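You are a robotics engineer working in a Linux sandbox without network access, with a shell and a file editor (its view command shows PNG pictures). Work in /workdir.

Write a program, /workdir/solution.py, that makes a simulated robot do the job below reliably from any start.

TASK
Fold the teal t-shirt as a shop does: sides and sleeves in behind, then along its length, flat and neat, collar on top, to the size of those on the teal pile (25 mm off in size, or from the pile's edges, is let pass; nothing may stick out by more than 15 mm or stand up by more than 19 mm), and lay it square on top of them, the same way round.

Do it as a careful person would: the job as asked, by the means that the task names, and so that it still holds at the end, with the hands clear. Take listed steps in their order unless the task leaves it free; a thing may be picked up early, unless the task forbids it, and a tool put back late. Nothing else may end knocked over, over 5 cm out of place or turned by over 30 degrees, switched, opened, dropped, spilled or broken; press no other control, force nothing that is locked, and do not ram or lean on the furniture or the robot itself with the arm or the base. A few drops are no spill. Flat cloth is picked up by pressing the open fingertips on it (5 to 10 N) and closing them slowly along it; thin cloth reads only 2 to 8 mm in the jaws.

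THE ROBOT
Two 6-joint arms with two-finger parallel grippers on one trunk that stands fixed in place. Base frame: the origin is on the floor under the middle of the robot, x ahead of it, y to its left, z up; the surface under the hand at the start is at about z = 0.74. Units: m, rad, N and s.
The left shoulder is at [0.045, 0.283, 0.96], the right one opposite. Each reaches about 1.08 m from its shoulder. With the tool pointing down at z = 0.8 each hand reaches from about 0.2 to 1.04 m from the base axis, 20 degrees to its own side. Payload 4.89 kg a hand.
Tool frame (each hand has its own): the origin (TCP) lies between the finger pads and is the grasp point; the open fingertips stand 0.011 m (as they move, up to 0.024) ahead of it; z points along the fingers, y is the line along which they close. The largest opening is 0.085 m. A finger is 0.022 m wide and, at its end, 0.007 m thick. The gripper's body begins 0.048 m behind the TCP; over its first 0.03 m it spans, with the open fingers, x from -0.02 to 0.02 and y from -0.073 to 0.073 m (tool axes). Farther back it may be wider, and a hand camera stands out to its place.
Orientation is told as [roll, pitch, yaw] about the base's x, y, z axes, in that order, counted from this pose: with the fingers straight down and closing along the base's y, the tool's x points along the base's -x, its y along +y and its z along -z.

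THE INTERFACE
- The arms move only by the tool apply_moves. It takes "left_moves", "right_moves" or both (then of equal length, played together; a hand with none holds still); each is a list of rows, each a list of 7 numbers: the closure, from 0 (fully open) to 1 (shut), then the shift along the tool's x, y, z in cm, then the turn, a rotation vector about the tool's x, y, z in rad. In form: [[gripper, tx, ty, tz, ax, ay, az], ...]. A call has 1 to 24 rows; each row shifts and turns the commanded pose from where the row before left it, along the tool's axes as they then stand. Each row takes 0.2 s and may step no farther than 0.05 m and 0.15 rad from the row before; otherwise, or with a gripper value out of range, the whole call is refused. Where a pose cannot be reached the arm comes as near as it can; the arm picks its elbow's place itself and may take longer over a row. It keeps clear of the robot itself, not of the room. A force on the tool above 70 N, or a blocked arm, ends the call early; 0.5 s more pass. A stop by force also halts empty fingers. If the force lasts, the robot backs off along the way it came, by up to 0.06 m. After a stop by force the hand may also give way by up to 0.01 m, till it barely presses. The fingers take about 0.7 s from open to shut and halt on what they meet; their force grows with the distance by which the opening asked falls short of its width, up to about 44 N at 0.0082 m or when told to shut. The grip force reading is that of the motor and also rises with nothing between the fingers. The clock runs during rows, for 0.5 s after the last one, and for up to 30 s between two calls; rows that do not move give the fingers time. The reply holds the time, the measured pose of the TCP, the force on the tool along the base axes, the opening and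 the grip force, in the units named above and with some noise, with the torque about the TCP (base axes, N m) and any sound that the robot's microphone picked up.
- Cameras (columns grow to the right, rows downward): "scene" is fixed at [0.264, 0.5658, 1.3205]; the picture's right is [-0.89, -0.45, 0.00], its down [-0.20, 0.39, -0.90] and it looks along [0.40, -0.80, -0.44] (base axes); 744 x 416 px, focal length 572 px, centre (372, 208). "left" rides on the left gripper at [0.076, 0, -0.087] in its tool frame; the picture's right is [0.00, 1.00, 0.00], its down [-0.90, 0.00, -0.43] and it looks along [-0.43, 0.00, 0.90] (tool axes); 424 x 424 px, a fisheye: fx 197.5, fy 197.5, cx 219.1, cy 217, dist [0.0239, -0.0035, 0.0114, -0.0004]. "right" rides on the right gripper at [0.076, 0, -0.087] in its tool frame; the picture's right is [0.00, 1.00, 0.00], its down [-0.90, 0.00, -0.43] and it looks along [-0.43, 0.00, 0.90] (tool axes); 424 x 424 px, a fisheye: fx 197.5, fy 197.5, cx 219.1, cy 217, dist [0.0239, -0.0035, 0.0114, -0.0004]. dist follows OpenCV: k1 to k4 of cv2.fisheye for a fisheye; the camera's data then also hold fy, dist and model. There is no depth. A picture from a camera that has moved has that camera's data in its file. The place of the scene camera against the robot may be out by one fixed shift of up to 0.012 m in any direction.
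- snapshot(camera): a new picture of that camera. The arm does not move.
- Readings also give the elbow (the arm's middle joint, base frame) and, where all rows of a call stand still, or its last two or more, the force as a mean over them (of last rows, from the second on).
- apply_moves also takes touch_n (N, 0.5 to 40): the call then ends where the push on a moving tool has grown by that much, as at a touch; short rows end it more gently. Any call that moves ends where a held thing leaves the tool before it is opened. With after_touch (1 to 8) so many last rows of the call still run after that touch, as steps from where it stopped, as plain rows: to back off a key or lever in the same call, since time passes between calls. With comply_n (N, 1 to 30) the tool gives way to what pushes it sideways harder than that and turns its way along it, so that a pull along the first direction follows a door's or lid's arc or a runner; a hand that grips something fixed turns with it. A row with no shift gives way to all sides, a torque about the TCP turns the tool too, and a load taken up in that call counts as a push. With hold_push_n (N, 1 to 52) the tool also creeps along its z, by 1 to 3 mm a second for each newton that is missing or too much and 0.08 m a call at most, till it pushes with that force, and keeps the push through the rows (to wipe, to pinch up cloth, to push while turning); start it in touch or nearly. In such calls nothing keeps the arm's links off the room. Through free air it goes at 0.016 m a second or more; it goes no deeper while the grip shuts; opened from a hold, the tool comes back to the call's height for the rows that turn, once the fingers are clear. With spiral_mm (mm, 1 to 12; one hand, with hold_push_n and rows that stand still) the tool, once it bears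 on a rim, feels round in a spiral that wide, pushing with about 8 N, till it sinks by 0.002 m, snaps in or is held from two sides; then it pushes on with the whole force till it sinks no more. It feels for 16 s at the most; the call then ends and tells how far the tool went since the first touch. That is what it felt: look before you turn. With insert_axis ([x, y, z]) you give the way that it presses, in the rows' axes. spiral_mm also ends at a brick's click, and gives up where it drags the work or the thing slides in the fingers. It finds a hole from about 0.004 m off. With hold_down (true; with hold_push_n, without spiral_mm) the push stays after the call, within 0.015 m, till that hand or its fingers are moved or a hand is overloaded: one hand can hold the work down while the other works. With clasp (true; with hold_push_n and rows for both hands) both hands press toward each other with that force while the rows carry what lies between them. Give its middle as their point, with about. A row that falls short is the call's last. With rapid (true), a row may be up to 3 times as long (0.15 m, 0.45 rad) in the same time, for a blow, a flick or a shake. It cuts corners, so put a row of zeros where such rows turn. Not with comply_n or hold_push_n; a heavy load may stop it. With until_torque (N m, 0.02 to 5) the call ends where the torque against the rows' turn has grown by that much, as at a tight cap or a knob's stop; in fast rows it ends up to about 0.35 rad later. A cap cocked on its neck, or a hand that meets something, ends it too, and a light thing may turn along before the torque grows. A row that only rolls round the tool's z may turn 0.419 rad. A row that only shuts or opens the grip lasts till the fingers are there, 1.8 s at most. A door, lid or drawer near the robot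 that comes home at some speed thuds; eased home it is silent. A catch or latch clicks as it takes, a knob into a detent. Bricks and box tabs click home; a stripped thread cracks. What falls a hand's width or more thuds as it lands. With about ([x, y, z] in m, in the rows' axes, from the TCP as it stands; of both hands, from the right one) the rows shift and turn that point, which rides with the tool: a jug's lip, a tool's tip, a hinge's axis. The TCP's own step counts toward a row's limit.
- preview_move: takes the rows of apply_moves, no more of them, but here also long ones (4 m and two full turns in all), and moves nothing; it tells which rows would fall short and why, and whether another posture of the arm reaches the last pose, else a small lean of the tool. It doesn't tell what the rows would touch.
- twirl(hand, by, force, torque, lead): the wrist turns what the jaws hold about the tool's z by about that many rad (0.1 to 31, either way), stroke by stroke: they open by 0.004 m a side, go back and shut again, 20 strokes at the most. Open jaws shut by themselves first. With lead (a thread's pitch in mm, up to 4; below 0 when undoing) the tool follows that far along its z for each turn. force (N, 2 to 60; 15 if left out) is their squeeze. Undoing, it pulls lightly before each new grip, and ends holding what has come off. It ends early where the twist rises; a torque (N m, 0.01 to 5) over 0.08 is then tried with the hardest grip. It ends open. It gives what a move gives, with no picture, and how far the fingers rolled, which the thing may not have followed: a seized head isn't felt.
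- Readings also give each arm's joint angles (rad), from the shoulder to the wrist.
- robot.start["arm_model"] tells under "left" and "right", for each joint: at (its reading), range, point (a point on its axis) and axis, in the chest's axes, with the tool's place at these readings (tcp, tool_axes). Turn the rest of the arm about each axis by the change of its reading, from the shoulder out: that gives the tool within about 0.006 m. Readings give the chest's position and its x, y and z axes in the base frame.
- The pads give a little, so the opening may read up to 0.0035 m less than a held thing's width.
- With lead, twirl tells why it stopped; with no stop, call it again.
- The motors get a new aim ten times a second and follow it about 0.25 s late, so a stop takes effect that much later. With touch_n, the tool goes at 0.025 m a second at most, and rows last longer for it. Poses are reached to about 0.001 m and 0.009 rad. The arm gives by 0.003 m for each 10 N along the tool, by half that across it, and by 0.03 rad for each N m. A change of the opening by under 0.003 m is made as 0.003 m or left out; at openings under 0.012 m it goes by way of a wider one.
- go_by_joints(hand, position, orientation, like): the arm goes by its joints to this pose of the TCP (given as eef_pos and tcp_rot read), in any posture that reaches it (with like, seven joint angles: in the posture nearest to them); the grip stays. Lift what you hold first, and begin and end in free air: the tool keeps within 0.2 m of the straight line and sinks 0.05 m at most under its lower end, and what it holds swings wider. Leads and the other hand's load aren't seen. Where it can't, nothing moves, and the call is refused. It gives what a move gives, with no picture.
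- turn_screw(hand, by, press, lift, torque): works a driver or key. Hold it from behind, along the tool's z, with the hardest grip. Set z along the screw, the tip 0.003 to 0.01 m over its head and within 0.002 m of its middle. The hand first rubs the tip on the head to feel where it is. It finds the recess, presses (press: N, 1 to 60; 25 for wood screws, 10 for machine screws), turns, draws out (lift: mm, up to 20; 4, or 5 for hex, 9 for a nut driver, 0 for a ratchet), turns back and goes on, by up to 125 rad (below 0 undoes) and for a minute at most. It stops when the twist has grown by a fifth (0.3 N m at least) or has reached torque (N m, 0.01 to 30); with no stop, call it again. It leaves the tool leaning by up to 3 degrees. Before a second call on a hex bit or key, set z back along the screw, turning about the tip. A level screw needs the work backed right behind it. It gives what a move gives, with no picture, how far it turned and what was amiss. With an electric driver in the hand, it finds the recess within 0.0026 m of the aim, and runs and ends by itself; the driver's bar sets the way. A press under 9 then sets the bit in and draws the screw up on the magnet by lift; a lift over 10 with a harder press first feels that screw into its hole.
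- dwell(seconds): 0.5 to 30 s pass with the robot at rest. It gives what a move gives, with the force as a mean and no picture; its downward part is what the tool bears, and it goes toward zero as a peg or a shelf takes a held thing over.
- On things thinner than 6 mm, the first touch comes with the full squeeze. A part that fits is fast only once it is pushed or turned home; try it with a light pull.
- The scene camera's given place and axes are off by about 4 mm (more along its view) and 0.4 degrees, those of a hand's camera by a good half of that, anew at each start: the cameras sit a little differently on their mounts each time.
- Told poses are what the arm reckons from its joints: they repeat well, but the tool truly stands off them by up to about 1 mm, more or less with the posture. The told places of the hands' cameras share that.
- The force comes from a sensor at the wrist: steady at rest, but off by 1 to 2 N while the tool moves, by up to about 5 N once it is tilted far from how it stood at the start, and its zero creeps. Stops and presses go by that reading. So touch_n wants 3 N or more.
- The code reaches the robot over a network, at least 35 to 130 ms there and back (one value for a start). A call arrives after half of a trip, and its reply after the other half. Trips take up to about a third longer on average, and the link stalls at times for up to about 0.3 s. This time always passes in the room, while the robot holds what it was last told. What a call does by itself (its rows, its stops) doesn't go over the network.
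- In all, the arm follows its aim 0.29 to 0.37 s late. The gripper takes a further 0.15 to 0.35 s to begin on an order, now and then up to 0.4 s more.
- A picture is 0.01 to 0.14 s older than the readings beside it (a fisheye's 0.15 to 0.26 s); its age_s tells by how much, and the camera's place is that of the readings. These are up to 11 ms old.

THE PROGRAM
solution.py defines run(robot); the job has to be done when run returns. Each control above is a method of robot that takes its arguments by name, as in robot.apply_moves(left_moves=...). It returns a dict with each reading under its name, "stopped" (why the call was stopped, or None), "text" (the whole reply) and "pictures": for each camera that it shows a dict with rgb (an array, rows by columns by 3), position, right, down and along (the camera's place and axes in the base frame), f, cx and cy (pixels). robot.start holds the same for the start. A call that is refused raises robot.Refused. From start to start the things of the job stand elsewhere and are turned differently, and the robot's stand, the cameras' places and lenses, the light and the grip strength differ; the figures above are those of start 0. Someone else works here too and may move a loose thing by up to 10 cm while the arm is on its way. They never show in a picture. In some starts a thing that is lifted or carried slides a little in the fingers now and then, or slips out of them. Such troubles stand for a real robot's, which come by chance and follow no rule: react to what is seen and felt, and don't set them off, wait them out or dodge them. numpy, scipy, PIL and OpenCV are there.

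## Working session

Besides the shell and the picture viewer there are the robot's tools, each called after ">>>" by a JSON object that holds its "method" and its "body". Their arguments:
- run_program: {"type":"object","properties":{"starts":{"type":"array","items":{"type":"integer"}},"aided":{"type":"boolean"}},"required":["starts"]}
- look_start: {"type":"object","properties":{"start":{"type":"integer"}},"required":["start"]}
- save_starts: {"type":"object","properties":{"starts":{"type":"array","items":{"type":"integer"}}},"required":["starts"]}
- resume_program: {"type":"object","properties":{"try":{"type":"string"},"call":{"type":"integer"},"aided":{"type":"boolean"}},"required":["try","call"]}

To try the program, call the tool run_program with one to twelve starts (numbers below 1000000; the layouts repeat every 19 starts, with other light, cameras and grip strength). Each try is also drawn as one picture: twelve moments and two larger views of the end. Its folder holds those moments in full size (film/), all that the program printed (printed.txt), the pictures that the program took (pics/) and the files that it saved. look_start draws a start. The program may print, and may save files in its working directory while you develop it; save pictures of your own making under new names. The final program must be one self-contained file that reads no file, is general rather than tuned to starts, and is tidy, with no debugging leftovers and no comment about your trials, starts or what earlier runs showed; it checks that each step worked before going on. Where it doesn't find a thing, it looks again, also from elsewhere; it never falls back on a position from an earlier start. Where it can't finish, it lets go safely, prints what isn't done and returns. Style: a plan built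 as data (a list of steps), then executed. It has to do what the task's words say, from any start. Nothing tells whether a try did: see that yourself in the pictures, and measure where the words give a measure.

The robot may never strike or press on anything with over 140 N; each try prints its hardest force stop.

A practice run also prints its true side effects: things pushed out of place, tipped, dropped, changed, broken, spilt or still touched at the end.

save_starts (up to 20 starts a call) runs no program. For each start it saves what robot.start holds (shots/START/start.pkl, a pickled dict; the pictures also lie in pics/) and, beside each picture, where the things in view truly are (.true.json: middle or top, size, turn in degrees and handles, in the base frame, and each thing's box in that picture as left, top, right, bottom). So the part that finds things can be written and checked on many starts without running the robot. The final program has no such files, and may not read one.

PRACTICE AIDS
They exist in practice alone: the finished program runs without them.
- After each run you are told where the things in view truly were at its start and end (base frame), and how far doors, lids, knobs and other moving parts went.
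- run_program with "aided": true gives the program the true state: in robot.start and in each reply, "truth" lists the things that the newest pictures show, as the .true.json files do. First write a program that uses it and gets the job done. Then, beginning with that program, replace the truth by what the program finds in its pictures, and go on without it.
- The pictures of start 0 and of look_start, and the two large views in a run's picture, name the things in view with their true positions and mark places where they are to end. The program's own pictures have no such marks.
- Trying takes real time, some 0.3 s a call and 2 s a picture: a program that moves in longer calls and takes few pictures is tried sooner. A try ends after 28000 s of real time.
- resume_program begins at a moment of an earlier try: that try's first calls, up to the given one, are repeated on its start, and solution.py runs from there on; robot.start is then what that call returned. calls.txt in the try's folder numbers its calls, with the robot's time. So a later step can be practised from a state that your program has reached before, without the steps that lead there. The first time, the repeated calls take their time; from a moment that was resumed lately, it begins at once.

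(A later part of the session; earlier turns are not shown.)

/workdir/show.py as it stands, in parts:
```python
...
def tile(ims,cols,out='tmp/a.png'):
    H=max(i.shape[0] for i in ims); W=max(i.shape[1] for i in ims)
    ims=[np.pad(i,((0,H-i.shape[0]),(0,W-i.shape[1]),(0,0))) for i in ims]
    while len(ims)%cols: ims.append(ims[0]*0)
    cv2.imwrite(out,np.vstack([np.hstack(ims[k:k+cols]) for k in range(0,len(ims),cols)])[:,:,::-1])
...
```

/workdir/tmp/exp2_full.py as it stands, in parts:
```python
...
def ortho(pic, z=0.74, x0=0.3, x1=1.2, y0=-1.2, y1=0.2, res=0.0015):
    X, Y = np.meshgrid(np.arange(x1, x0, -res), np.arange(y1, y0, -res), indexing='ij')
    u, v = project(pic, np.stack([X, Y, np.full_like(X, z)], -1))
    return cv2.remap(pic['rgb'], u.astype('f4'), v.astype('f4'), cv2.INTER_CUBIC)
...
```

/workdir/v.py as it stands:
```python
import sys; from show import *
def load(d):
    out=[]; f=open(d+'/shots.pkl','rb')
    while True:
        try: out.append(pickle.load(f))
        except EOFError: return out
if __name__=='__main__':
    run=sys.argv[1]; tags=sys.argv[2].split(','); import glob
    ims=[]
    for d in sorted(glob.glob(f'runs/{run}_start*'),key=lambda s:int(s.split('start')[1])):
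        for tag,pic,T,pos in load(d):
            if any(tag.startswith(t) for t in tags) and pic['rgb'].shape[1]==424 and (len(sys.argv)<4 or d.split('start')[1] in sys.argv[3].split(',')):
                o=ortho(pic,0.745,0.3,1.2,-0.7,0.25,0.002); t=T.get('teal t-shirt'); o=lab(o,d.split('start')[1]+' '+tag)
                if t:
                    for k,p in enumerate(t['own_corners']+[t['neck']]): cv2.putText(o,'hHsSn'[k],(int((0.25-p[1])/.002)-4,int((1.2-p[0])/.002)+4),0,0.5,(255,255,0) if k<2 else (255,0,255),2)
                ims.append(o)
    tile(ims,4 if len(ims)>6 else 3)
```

View /workdir/tmp/b.png

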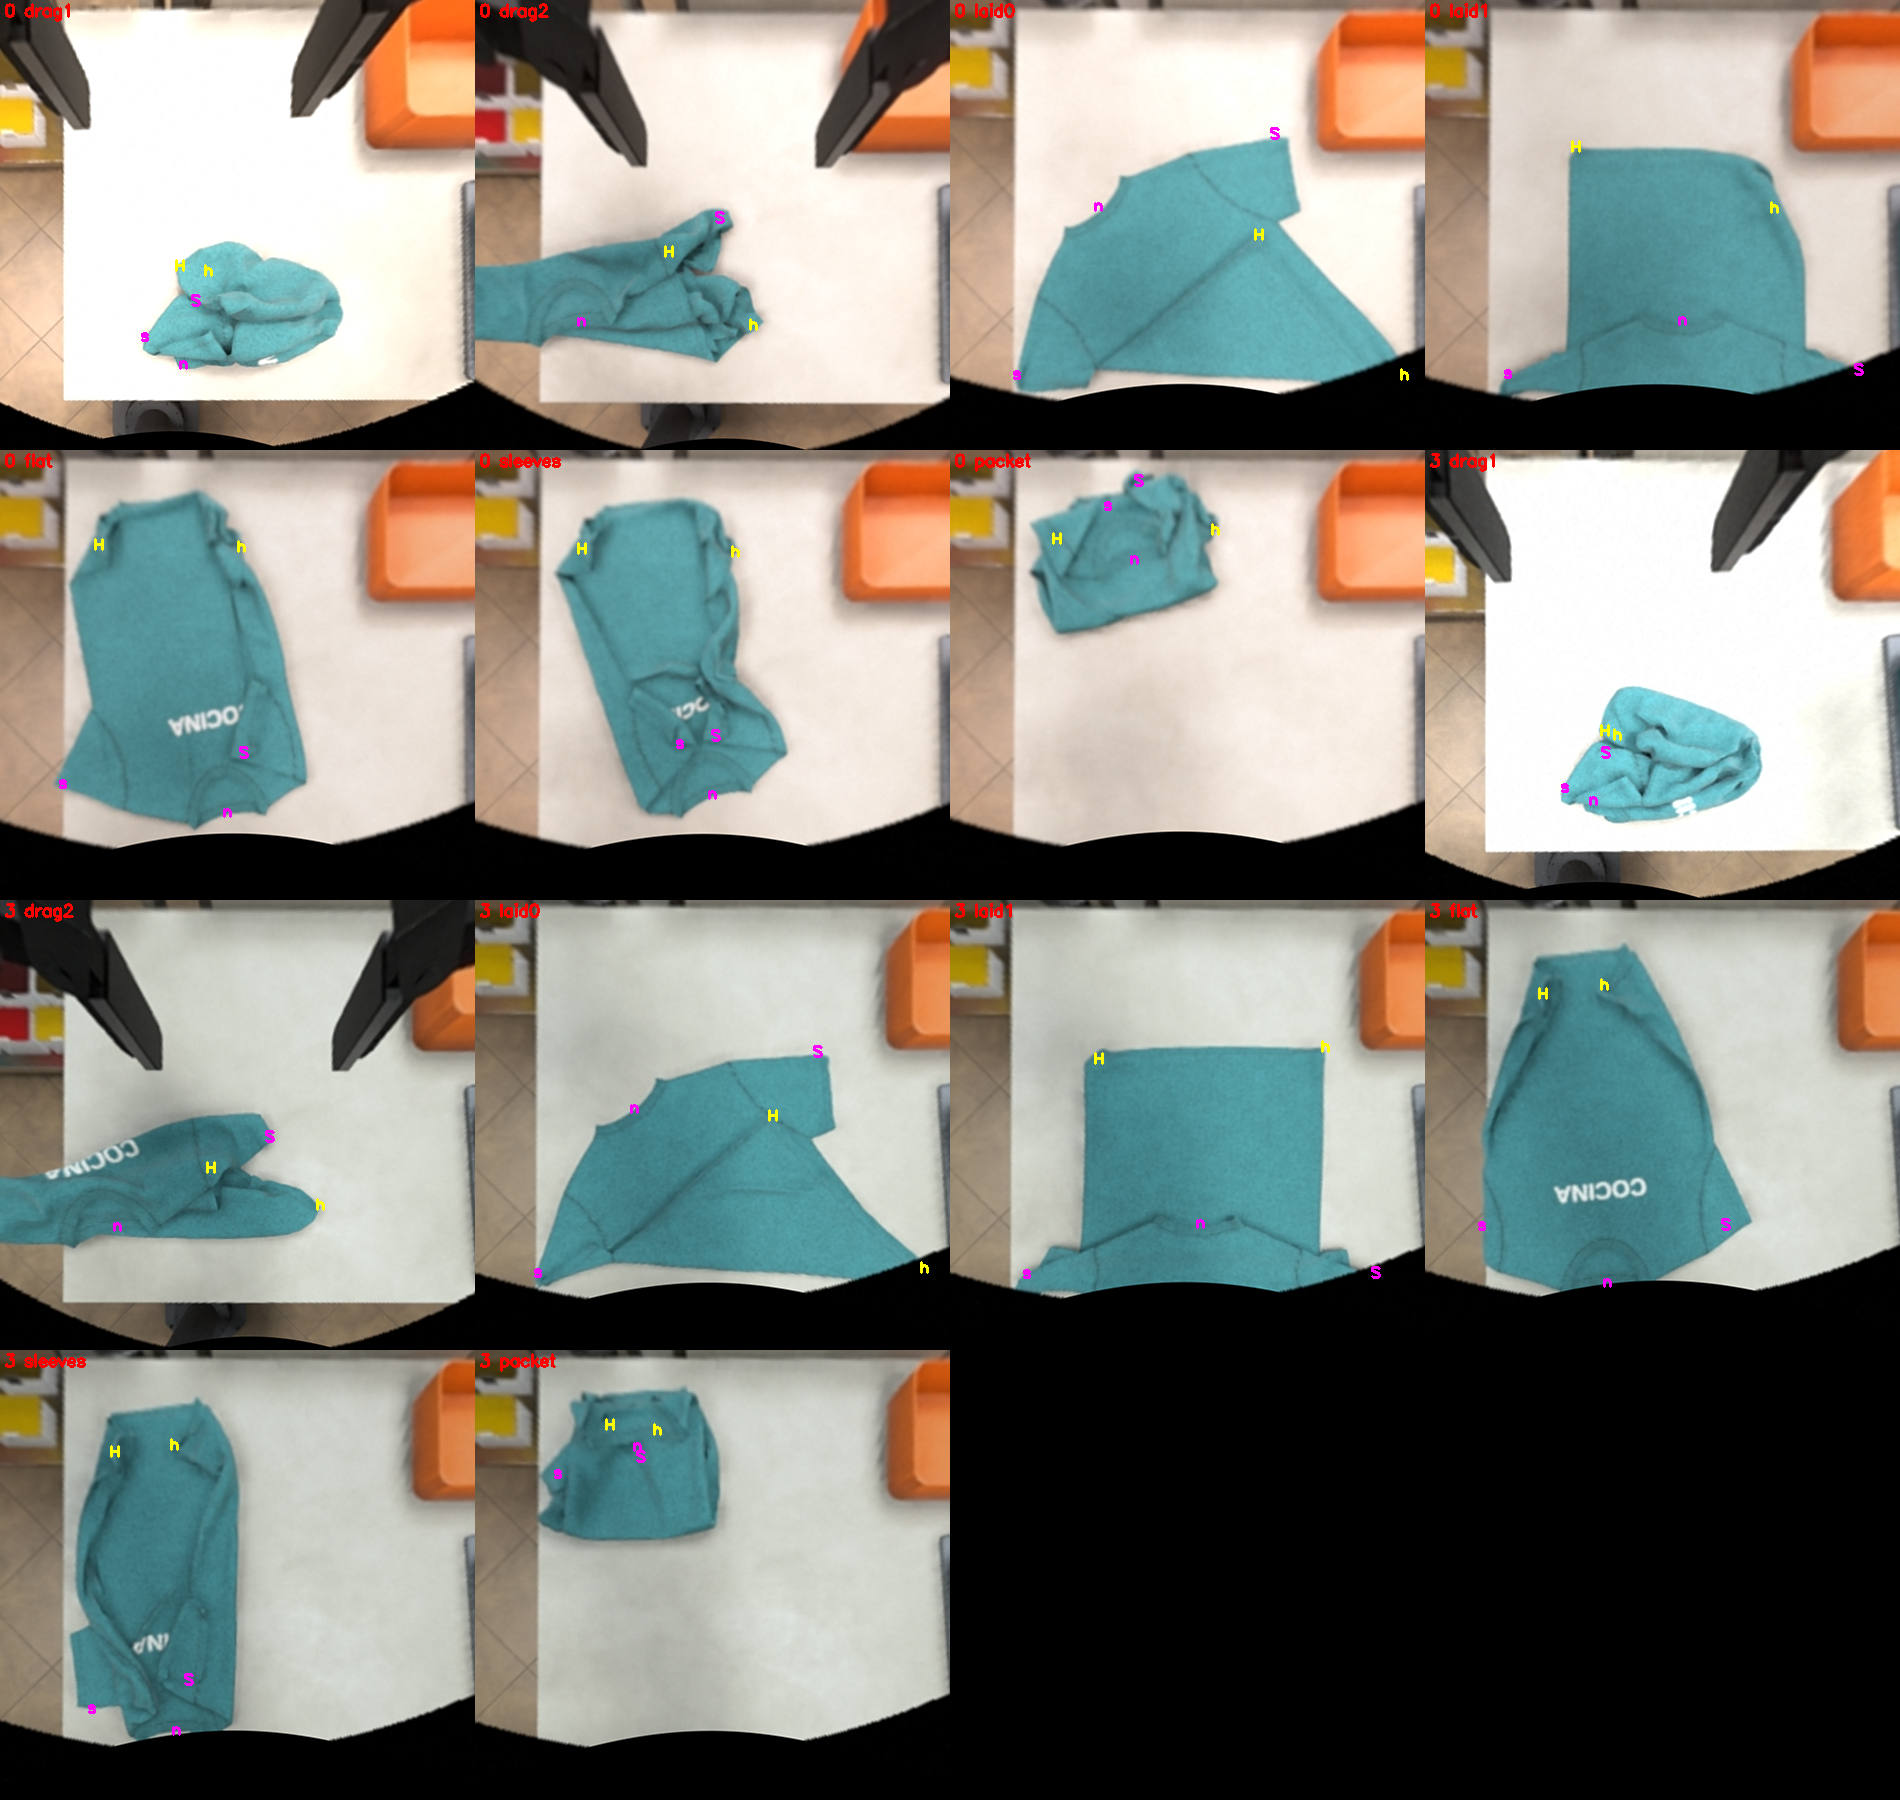

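View /workdir/tmp/a.png

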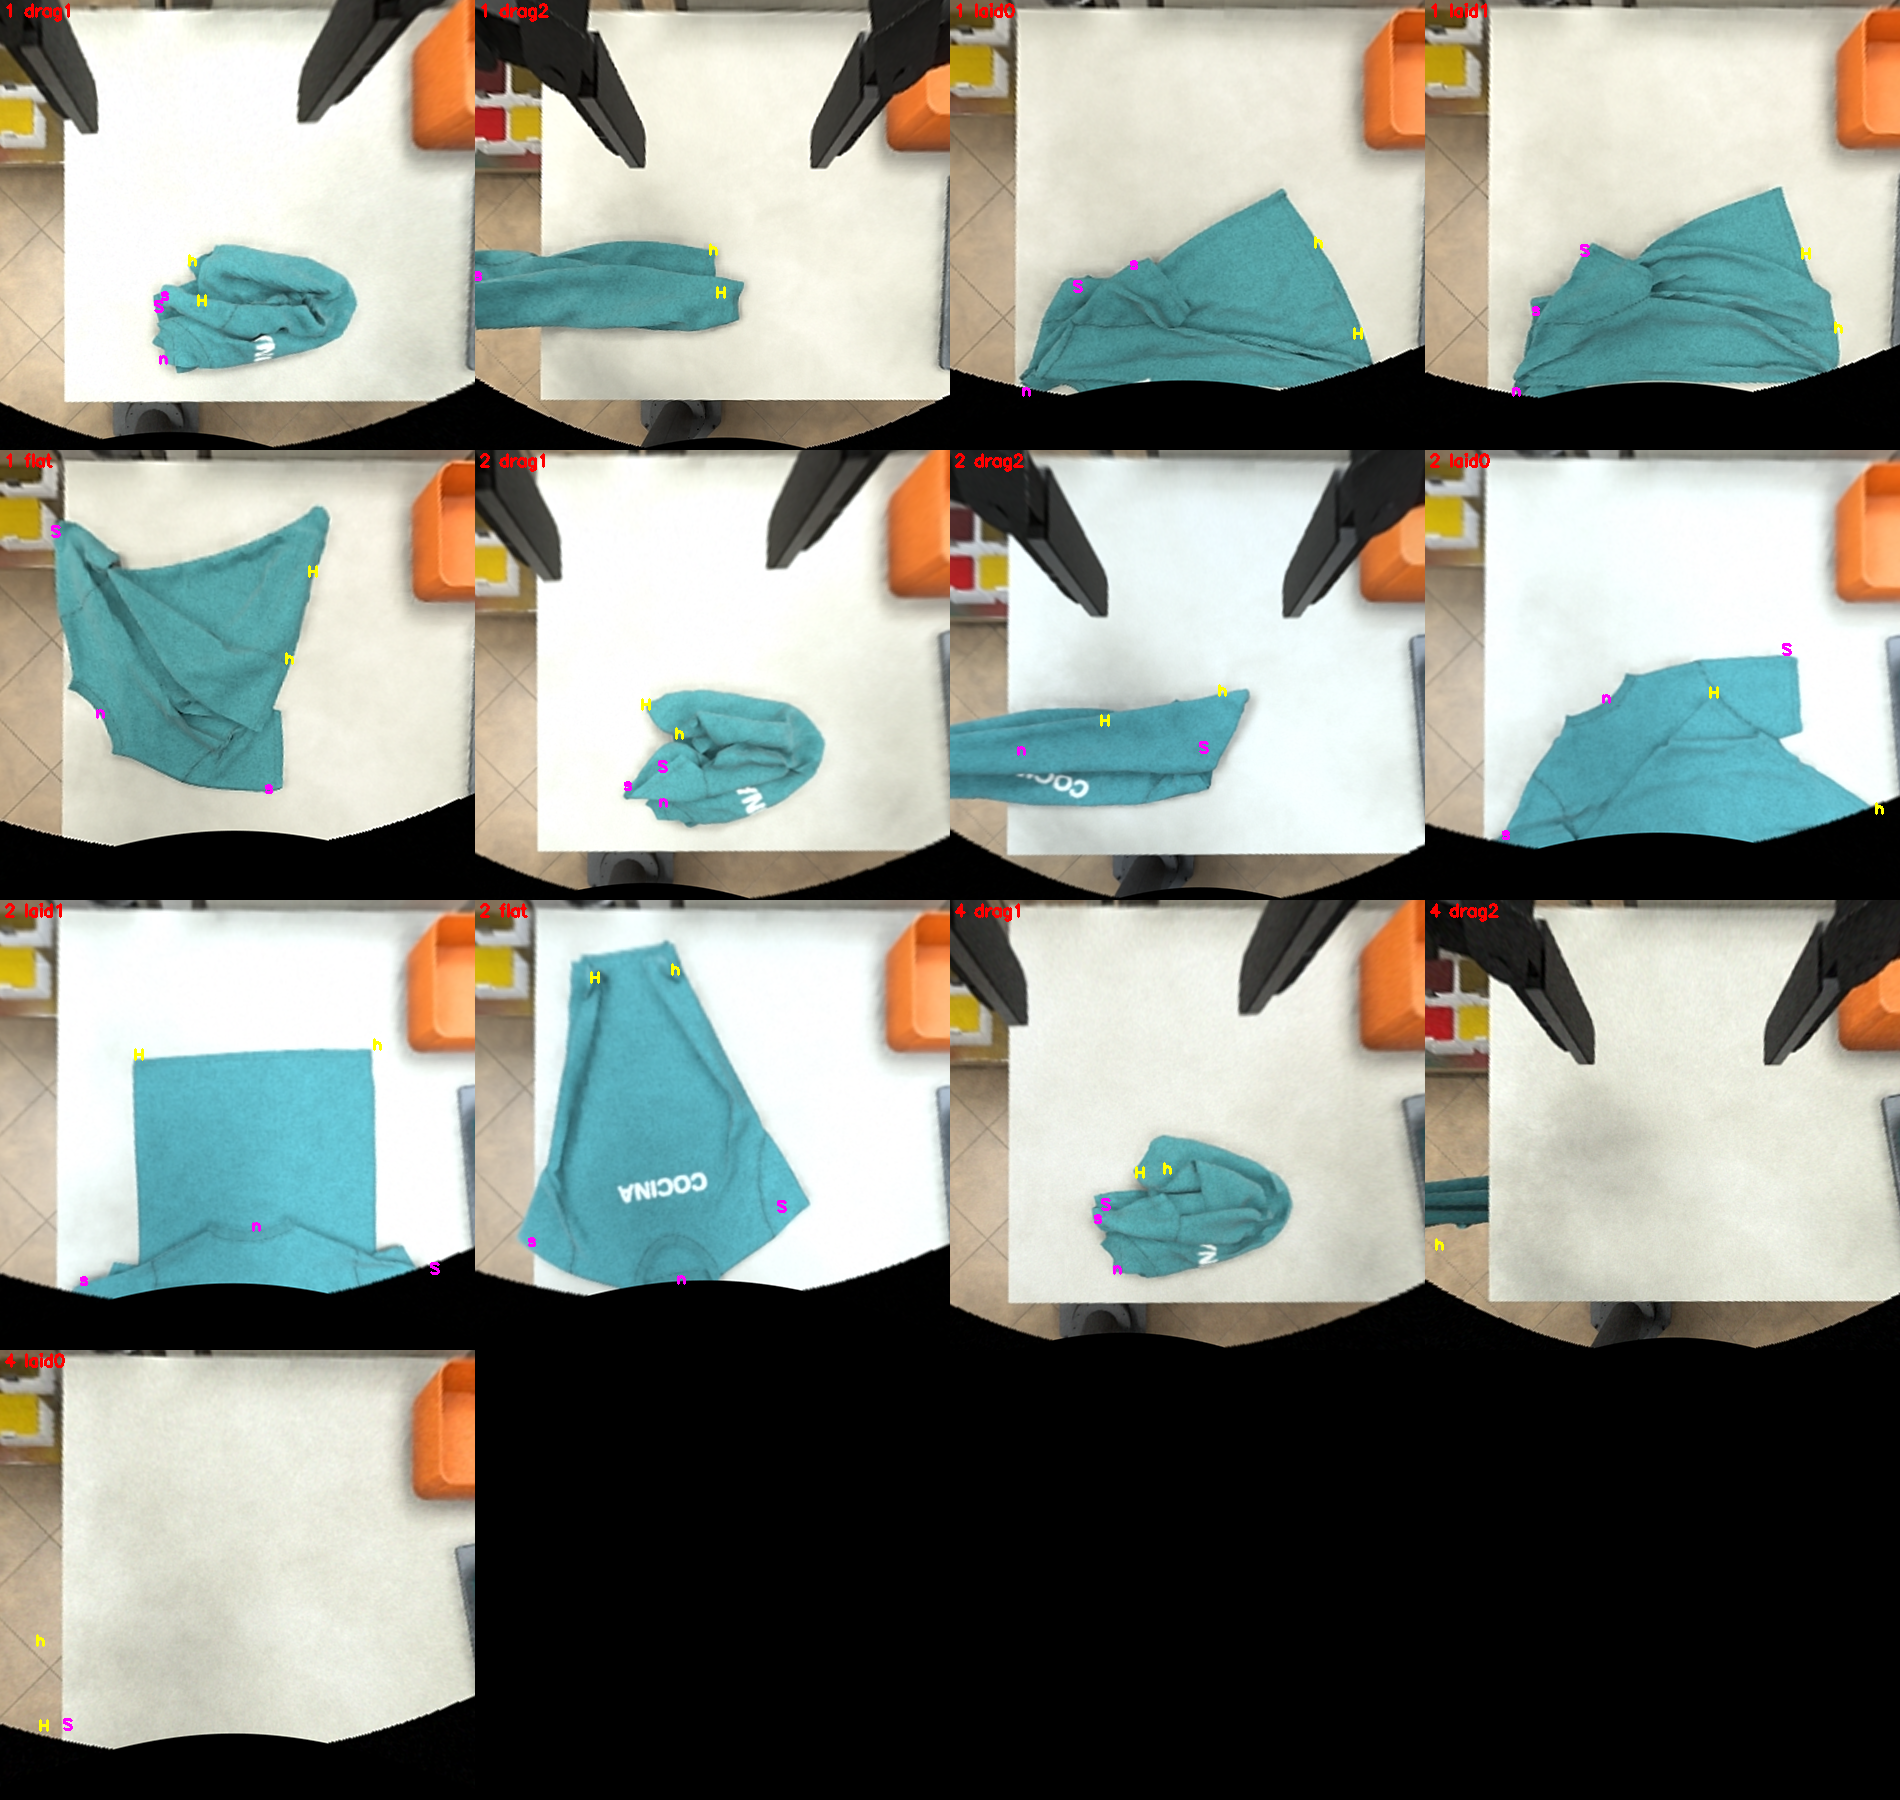

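```bash
cd /workdir; cat > w.py <<'E'
import sys; from v import *
# w.py out-spec: RUN_startK:tag ... [x0 x1 y0 y1 res]
def get(d,tag,scene=False): return [(p,T) for t,p,T,_ in load('runs/'+d) if t==tag and (p['rgb'].shape[1]!=424)==scene]
def view(d,tag,box=(0.33,1.2,-0.5,0.2),res=0.0015,z=0.748):
    out=[]
    for p,T in get(d,tag):
        o=ortho(p,z,*box,res); o=lab(o,d[-7:].replace('tart','')+' '+tag); t=T.get('teal t-shirt')
        if t:
            cv2.putText(o,'top %.3f'%t['top_z'],(4,34),0,0.5,(255,0,0),1)
            for k,q in enumerate(t['own_corners']+[t['neck']]): cv2.putText(o,'hHsSn'[k],(int((box[3]-q[1])/res)-4,int((box[1]-q[0])/res)+4),0,0.45,(255,255,0) if k<2 else (255,0,255),1)
        out.append(o)
    return out
E
python3 - <<'E'
from w import *
ims=[]
for d,tags in (('010_start2',['flat','sleeves','packet','done']),('010_start5',['flat','sleeves','length','packet']),):
    for t in tags: ims+=view(d,t)
tile(ims,4)
E
python3 v.py 010 drag,laid 5; cp tmp/a.png tmp/b.png; python3 - <<'E'
from w import *
ims=[]
for d,tags in (('010_start2',['flat','sleeves','packet','done']),('010_start5',['flat','sleeves','length','packet']),):
    for t in tags: ims+=view(d,t)
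tile(ims,4)
E
cut -c1-250 runs/010_start3/log.txt | tail -42
```

```text
[754]   SNAP laid1 right [[0.904, -0.498, 0.742], [0.881, -0.045, 0.742], [0.453, 0.098, 0.752], [0.453, -0.599, 0.751]] [0.553, -0.248, 0.746] 0.73 0.767
[754] pinch left [ 0.87165221 -0.04092968] -0.6870985879345798 0.1
[754] pinch right [ 0.88767752 -0.48044284] 0.7900487552486559 0.0
[782]  70.1 rows 9 dt 4.0 ('l', [0.8686, -0.0412, 0.7665], [-2.0, -0.8, 4.5], 0.0045) ('r', [0.8887, -0.4793, 0.767], [-1.4, 3.0, 5.5], 0.004)   
[813]  72.3 rows 7 dt 2.2 ('l', [0.5374, 0.0548, 1.4501], [0.1, -0.1, -2.1], 0.004) ('r', [0.5947, -0.3209, 1.4493], [-0.4, 0.7, -1.6], 0.004)   
[842]  74.8 rows 7 dt 2.5 ('l', [0.5319, 0.0869, 1.4503], [0.7, -2.7, -1.3], 0.004) ('r', [0.5994, -0.3535, 1.4498], [-0.2, 3.4, -0.8], 0.0045) ['left', 'right'] stopped in row 5 (left hand): the force on the tool changed by as much as was asked; the
[842] stretched 0.44554310678092646
[933]  81.7 rows 27 dt 6.9 ('l', [0.9879, 0.0043, 0.7845], [0.1, 0.4, -0.6], 0.004) ('r', [1.0115, -0.1394, 0.7869], [-0.3, 1.1, -0.1], 0.004)   
[955]  84.5 rows 7 dt 2.8 ('l', [0.4997, 0.3497, 1.0994], [0.1, 0.1, 0.1], 0.0853) ('r', [0.7912, -0.2221, 1.2595], [-0.4, 0.5, -0.3], 0.0853)   
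[956]   SNAP flat right [[1.029, -0.106, 0.76], [1.01, 0.017, 0.761], [0.548, 0.136, 0.627], [0.549, -0.349, 0.741]] [0.436, -0.113, 0.742] 0.76 0.786
[956] body [ 1.09323991 -0.06991811] 3.519657231326979 -0.6713928742669715
[956] sleeve left [-0.59464083  0.2082391 ]
[956] sleeve right [-0.54692655 -0.27965566]
[956] pinch left [0.48693669 0.10142263] 0.0614296072282835 0.0
[956] pinch right [ 0.56451331 -0.38262263] 0.06142960722828361 0.0
[1036]  92.0 rows 8 dt 7.5 ('l', [0.4872, 0.1004, 0.7666], [0.5, -2.6, 6.2], 0.0035) ('r', [0.5668, -0.3839, 0.7678], [0.2, 3.7, 9.5], 0.006)   
[1106] 100.4 rows 26 dt 8.4 ('l', [0.499, 0.3505, 1.1002], [-0.3, 0.1, -0.6], 0.0853) ('r', [0.7906, -0.2218, 1.2613], [-0.8, 0.7, -0.6], 0.0853)   
[1107]   SNAP sleeves right [[1.008, -0.097, 0.756], [0.994, 0.023, 0.761], [0.484, 0.068, 0.741], [0.539, -0.125, 0.754]] [0.439, -0.101, 0.742] 0.55 0.786
[1107] shoulder -0.6206750445645041 -0.6711473103492753 [ 0.46759649 -0.00821057]
[1107] shoulder -0.6102580452075839 -0.6711473103492753 [ 0.49027203 -0.20719382]
[1107] pinch left [ 0.47799384 -0.00757107] 0.06142960722828383 0.0
[1107] pinch right [ 0.49027203 -0.20719382] 0.06142960722828367 0.0
[1141] 103.9 rows 8 dt 3.5 ('l', [0.4781, -0.0078, 0.7682], [0.3, -1.4, 7.1], 0.004) ('r', [0.4913, -0.2089, 0.768], [0.3, 2.6, 7.1], 0.0045)   
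[1141] ug 0.31411073485830854 back 0.06116945055559708
[1229] 108.8 rows 20 dt 4.9 ('l', [1.027, 0.035, 0.7865], [-0.5, -1.2, 0.3], 0.0035) ('r', [1.0444, -0.1795, 0.7904], [-1.0, 1.9, 0.0], 0.004)   
[1268] 112.3 rows 7 dt 3.5 ('l', [0.4985, 0.35, 1.0998], [0.8, 0.5, -0.3], 0.0853) ('r', [0.7916, -0.2223, 1.2593], [-0.2, 0.5, -0.6], 0.0853)   
[1270]   SNAP packet right [[1.039, -0.112, 0.757], [1.049, -0.016, 0.758], [0.954, 0.086, 0.741], [0.984, -0.078, 0.751]] [1.007, -0.072, 0.77] 0.26 0.811
[1272]   SNAP packet scene [[1.039, -0.112, 0.757], [1.049, -0.016, 0.758], [0.954, 0.086, 0.741], [0.984, -0.078, 0.751]] [1.007, -0.072, 0.77] 0.26 0.811
[1272] packet [ 0.82225665 -0.06192066] [0.2952831  0.36131311] 0.35852084192794526
[1274] 114.5 rows 5 dt 2.2 ('r', [0.7199, -0.7538, 1.0989], [-0.1, -0.2, -0.2], 0.0853)   
[1275]   SNAP tray2 right [[1.039, -0.112, 0.757], [1.049, -0.016, 0.758], [0.954, 0.086, 0.741], [0.984, -0.078, 0.751]] [1.007, -0.072, 0.77] 0.26 0.811
[1294] 124.3 rows 35 dt 9.8 ('r', [0.6129, -0.2562, 0.8999], [0.0, 0.3, -0.6], 0.0853)   
[1297] 126.1 rows 5 dt 1.8 ('r', [0.6811, -0.0779, 1.1492], [-0.2, 0.4, -0.5], 0.0853)   
[1298]   SNAP tray3 right [[1.039, -0.112, 0.757], [1.049, -0.016, 0.758], [0.954, 0.086, 0.741], [0.984, -0.078, 0.751]] [1.007, -0.072, 0.77] 0.26 0.811
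[1298] pile {'name': 'folded teal t-shirt', 'centre': [0.614, -0.084, 0.753], 'size': [0.286, 0.372, 0.02], 'yaw': -87.0, 'tilt': 0, 'foot_top_z': [0.74, 0.766]} {'name': 'uniform tray', 'centre': [0.605, -0.086, 0.745], 'size': [0.315, 0.402, 0.01],
[1298] pinch left [0.83147347 0.04885411] 0.06142960722828367 0.0
[1298] pinch right [ 0.84497948 -0.17073092] 0.06142960722828367 0.0
[1418] 133.4 rows 8 dt 7.3 ('l', [0.8309, 0.048, 0.769], [0.6, -1.7, 3.9], 0.0065) ('r', [0.8477, -0.1739, 0.7718], [-0.9, 1.0, 8.0], 0.0032)   
[1518] 137.2 rows 15 dt 3.8 ('l', [0.4342, 0.0167, 0.819], [2.1, -2.5, 1.7], 0.0045) ('r', [0.4484, -0.2051, 0.8184], [1.6, 2.6, 0.4], 0.0025)   
[1558] 140.4 rows 5 dt 3.2 ('l', [0.5002, 0.2996, 1.0986], [0.4, 0.1, -0.1], 0.0853) ('r', [0.6892, -0.0823, 1.0989], [-0.3, 0.4, -0.2], 0.0853)   
[1560]   SNAP done right [[0.655, -0.154, 0.801], [0.668, -0.037, 0.795], [0.673, 0.085, 0.756], [0.604, -0.112, 0.79]] [0.775, -0.095, 0.785] 0.31 0.823
[1561]   SNAP done scene [[0.655, -0.154, 0.801], [0.668, -0.037, 0.795], [0.673, 0.085, 0.756], [0.604, -0.112, 0.79]] [0.775, -0.095, 0.785] 0.31 0.823
```

View /workdir/tmp/a.png

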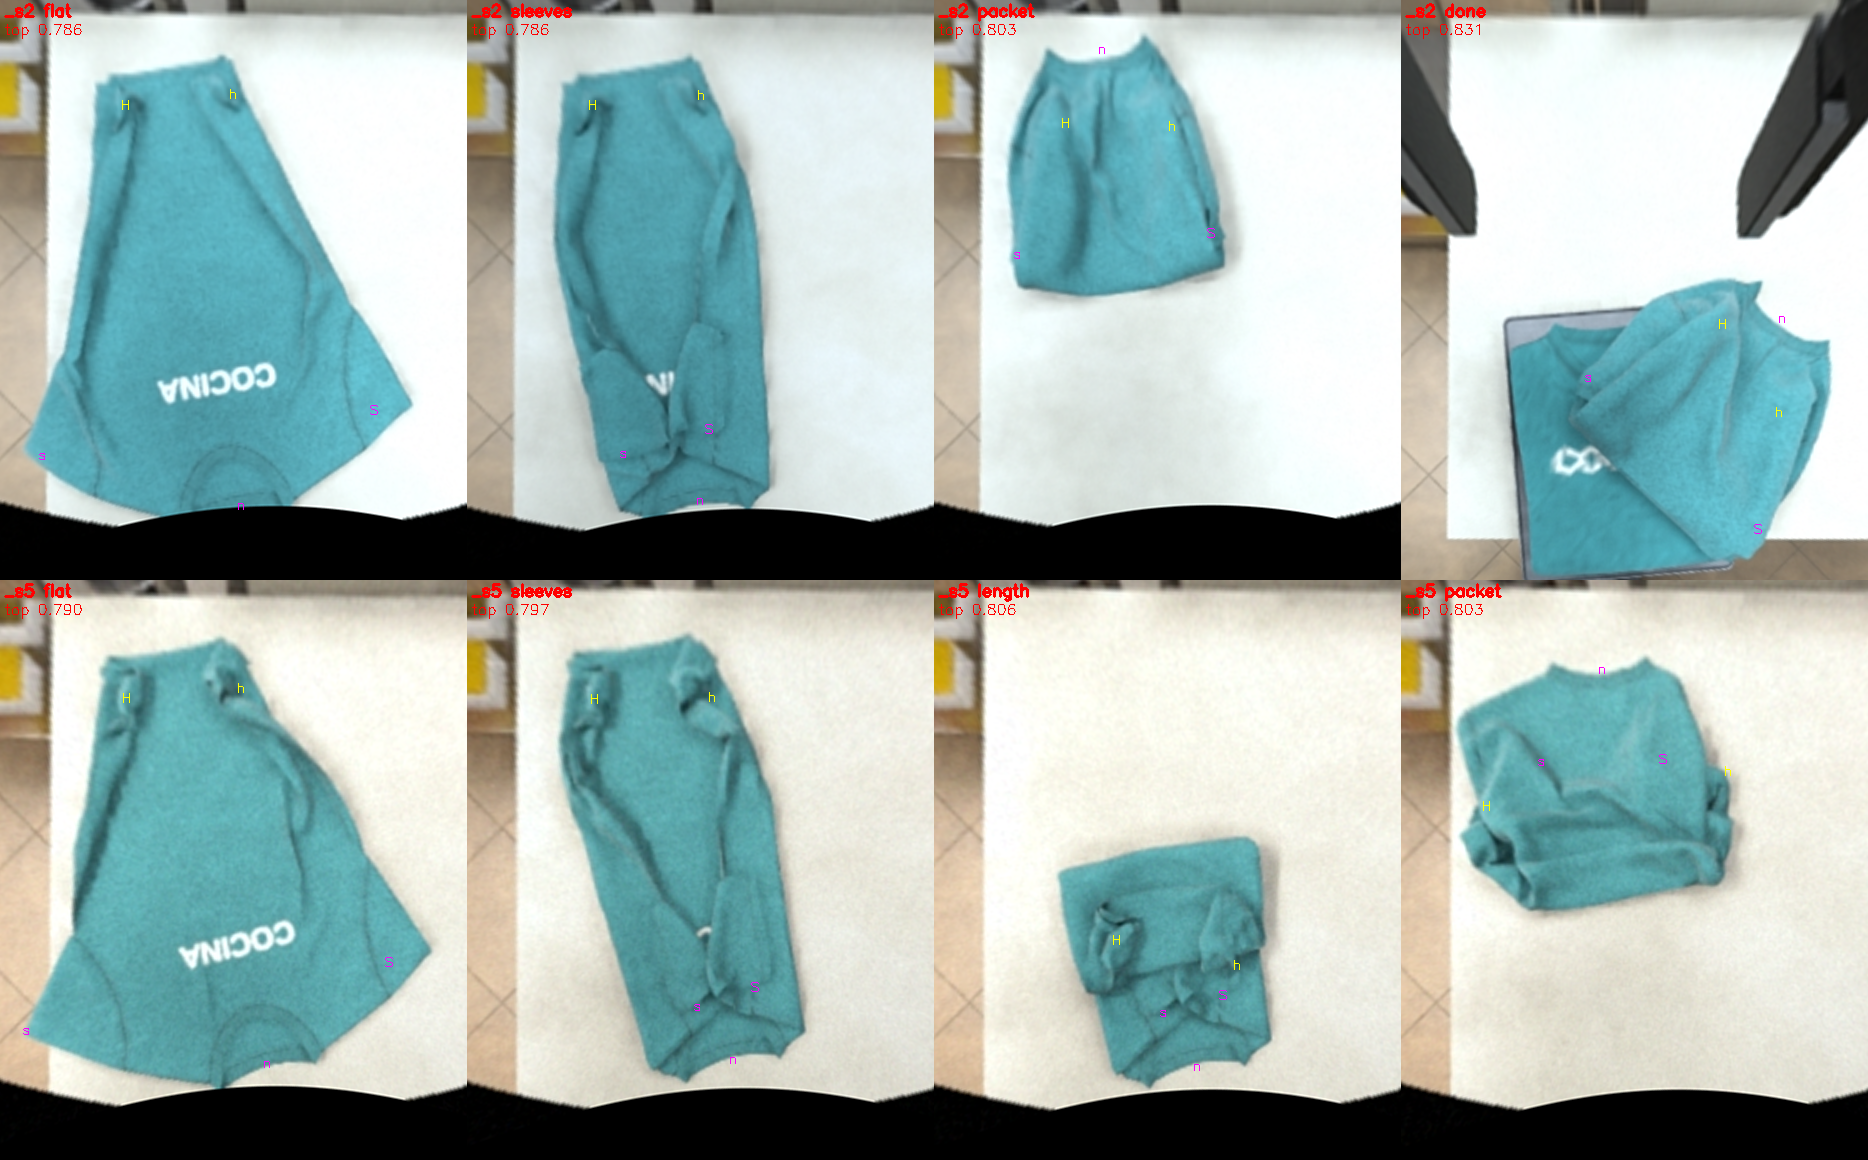

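View /workdir/runs/010_start3/film.png

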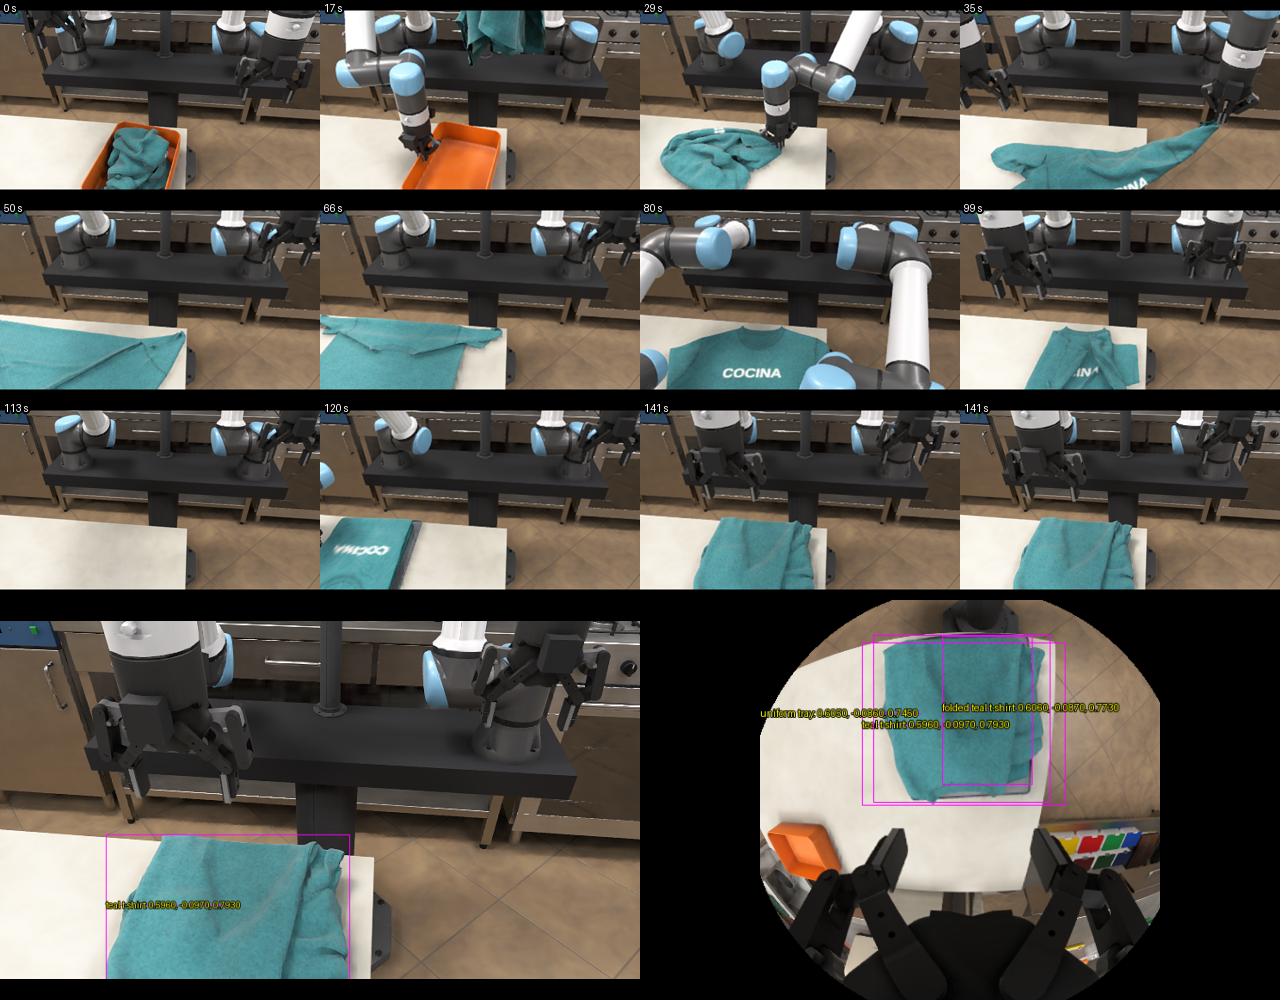

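```bash
cd /workdir
python3 - <<'E'
from w import *
ims=[]
for d in ('010_start2','010_start5','010_start0'):
    for t in ('packet','done'): ims+=[p['rgb'] for p,T in get(d,t,True)]
tile(ims,2)
E
ls runs/010_start2/film
```

```text
00_0s.png
01_17s.png
02_30s.png
03_44s.png
04_57s.png
05_74s.png
06_79s.png
07_91s.png
08_113s.png
09_123s.png
10_142s.png
11_149s.png
```

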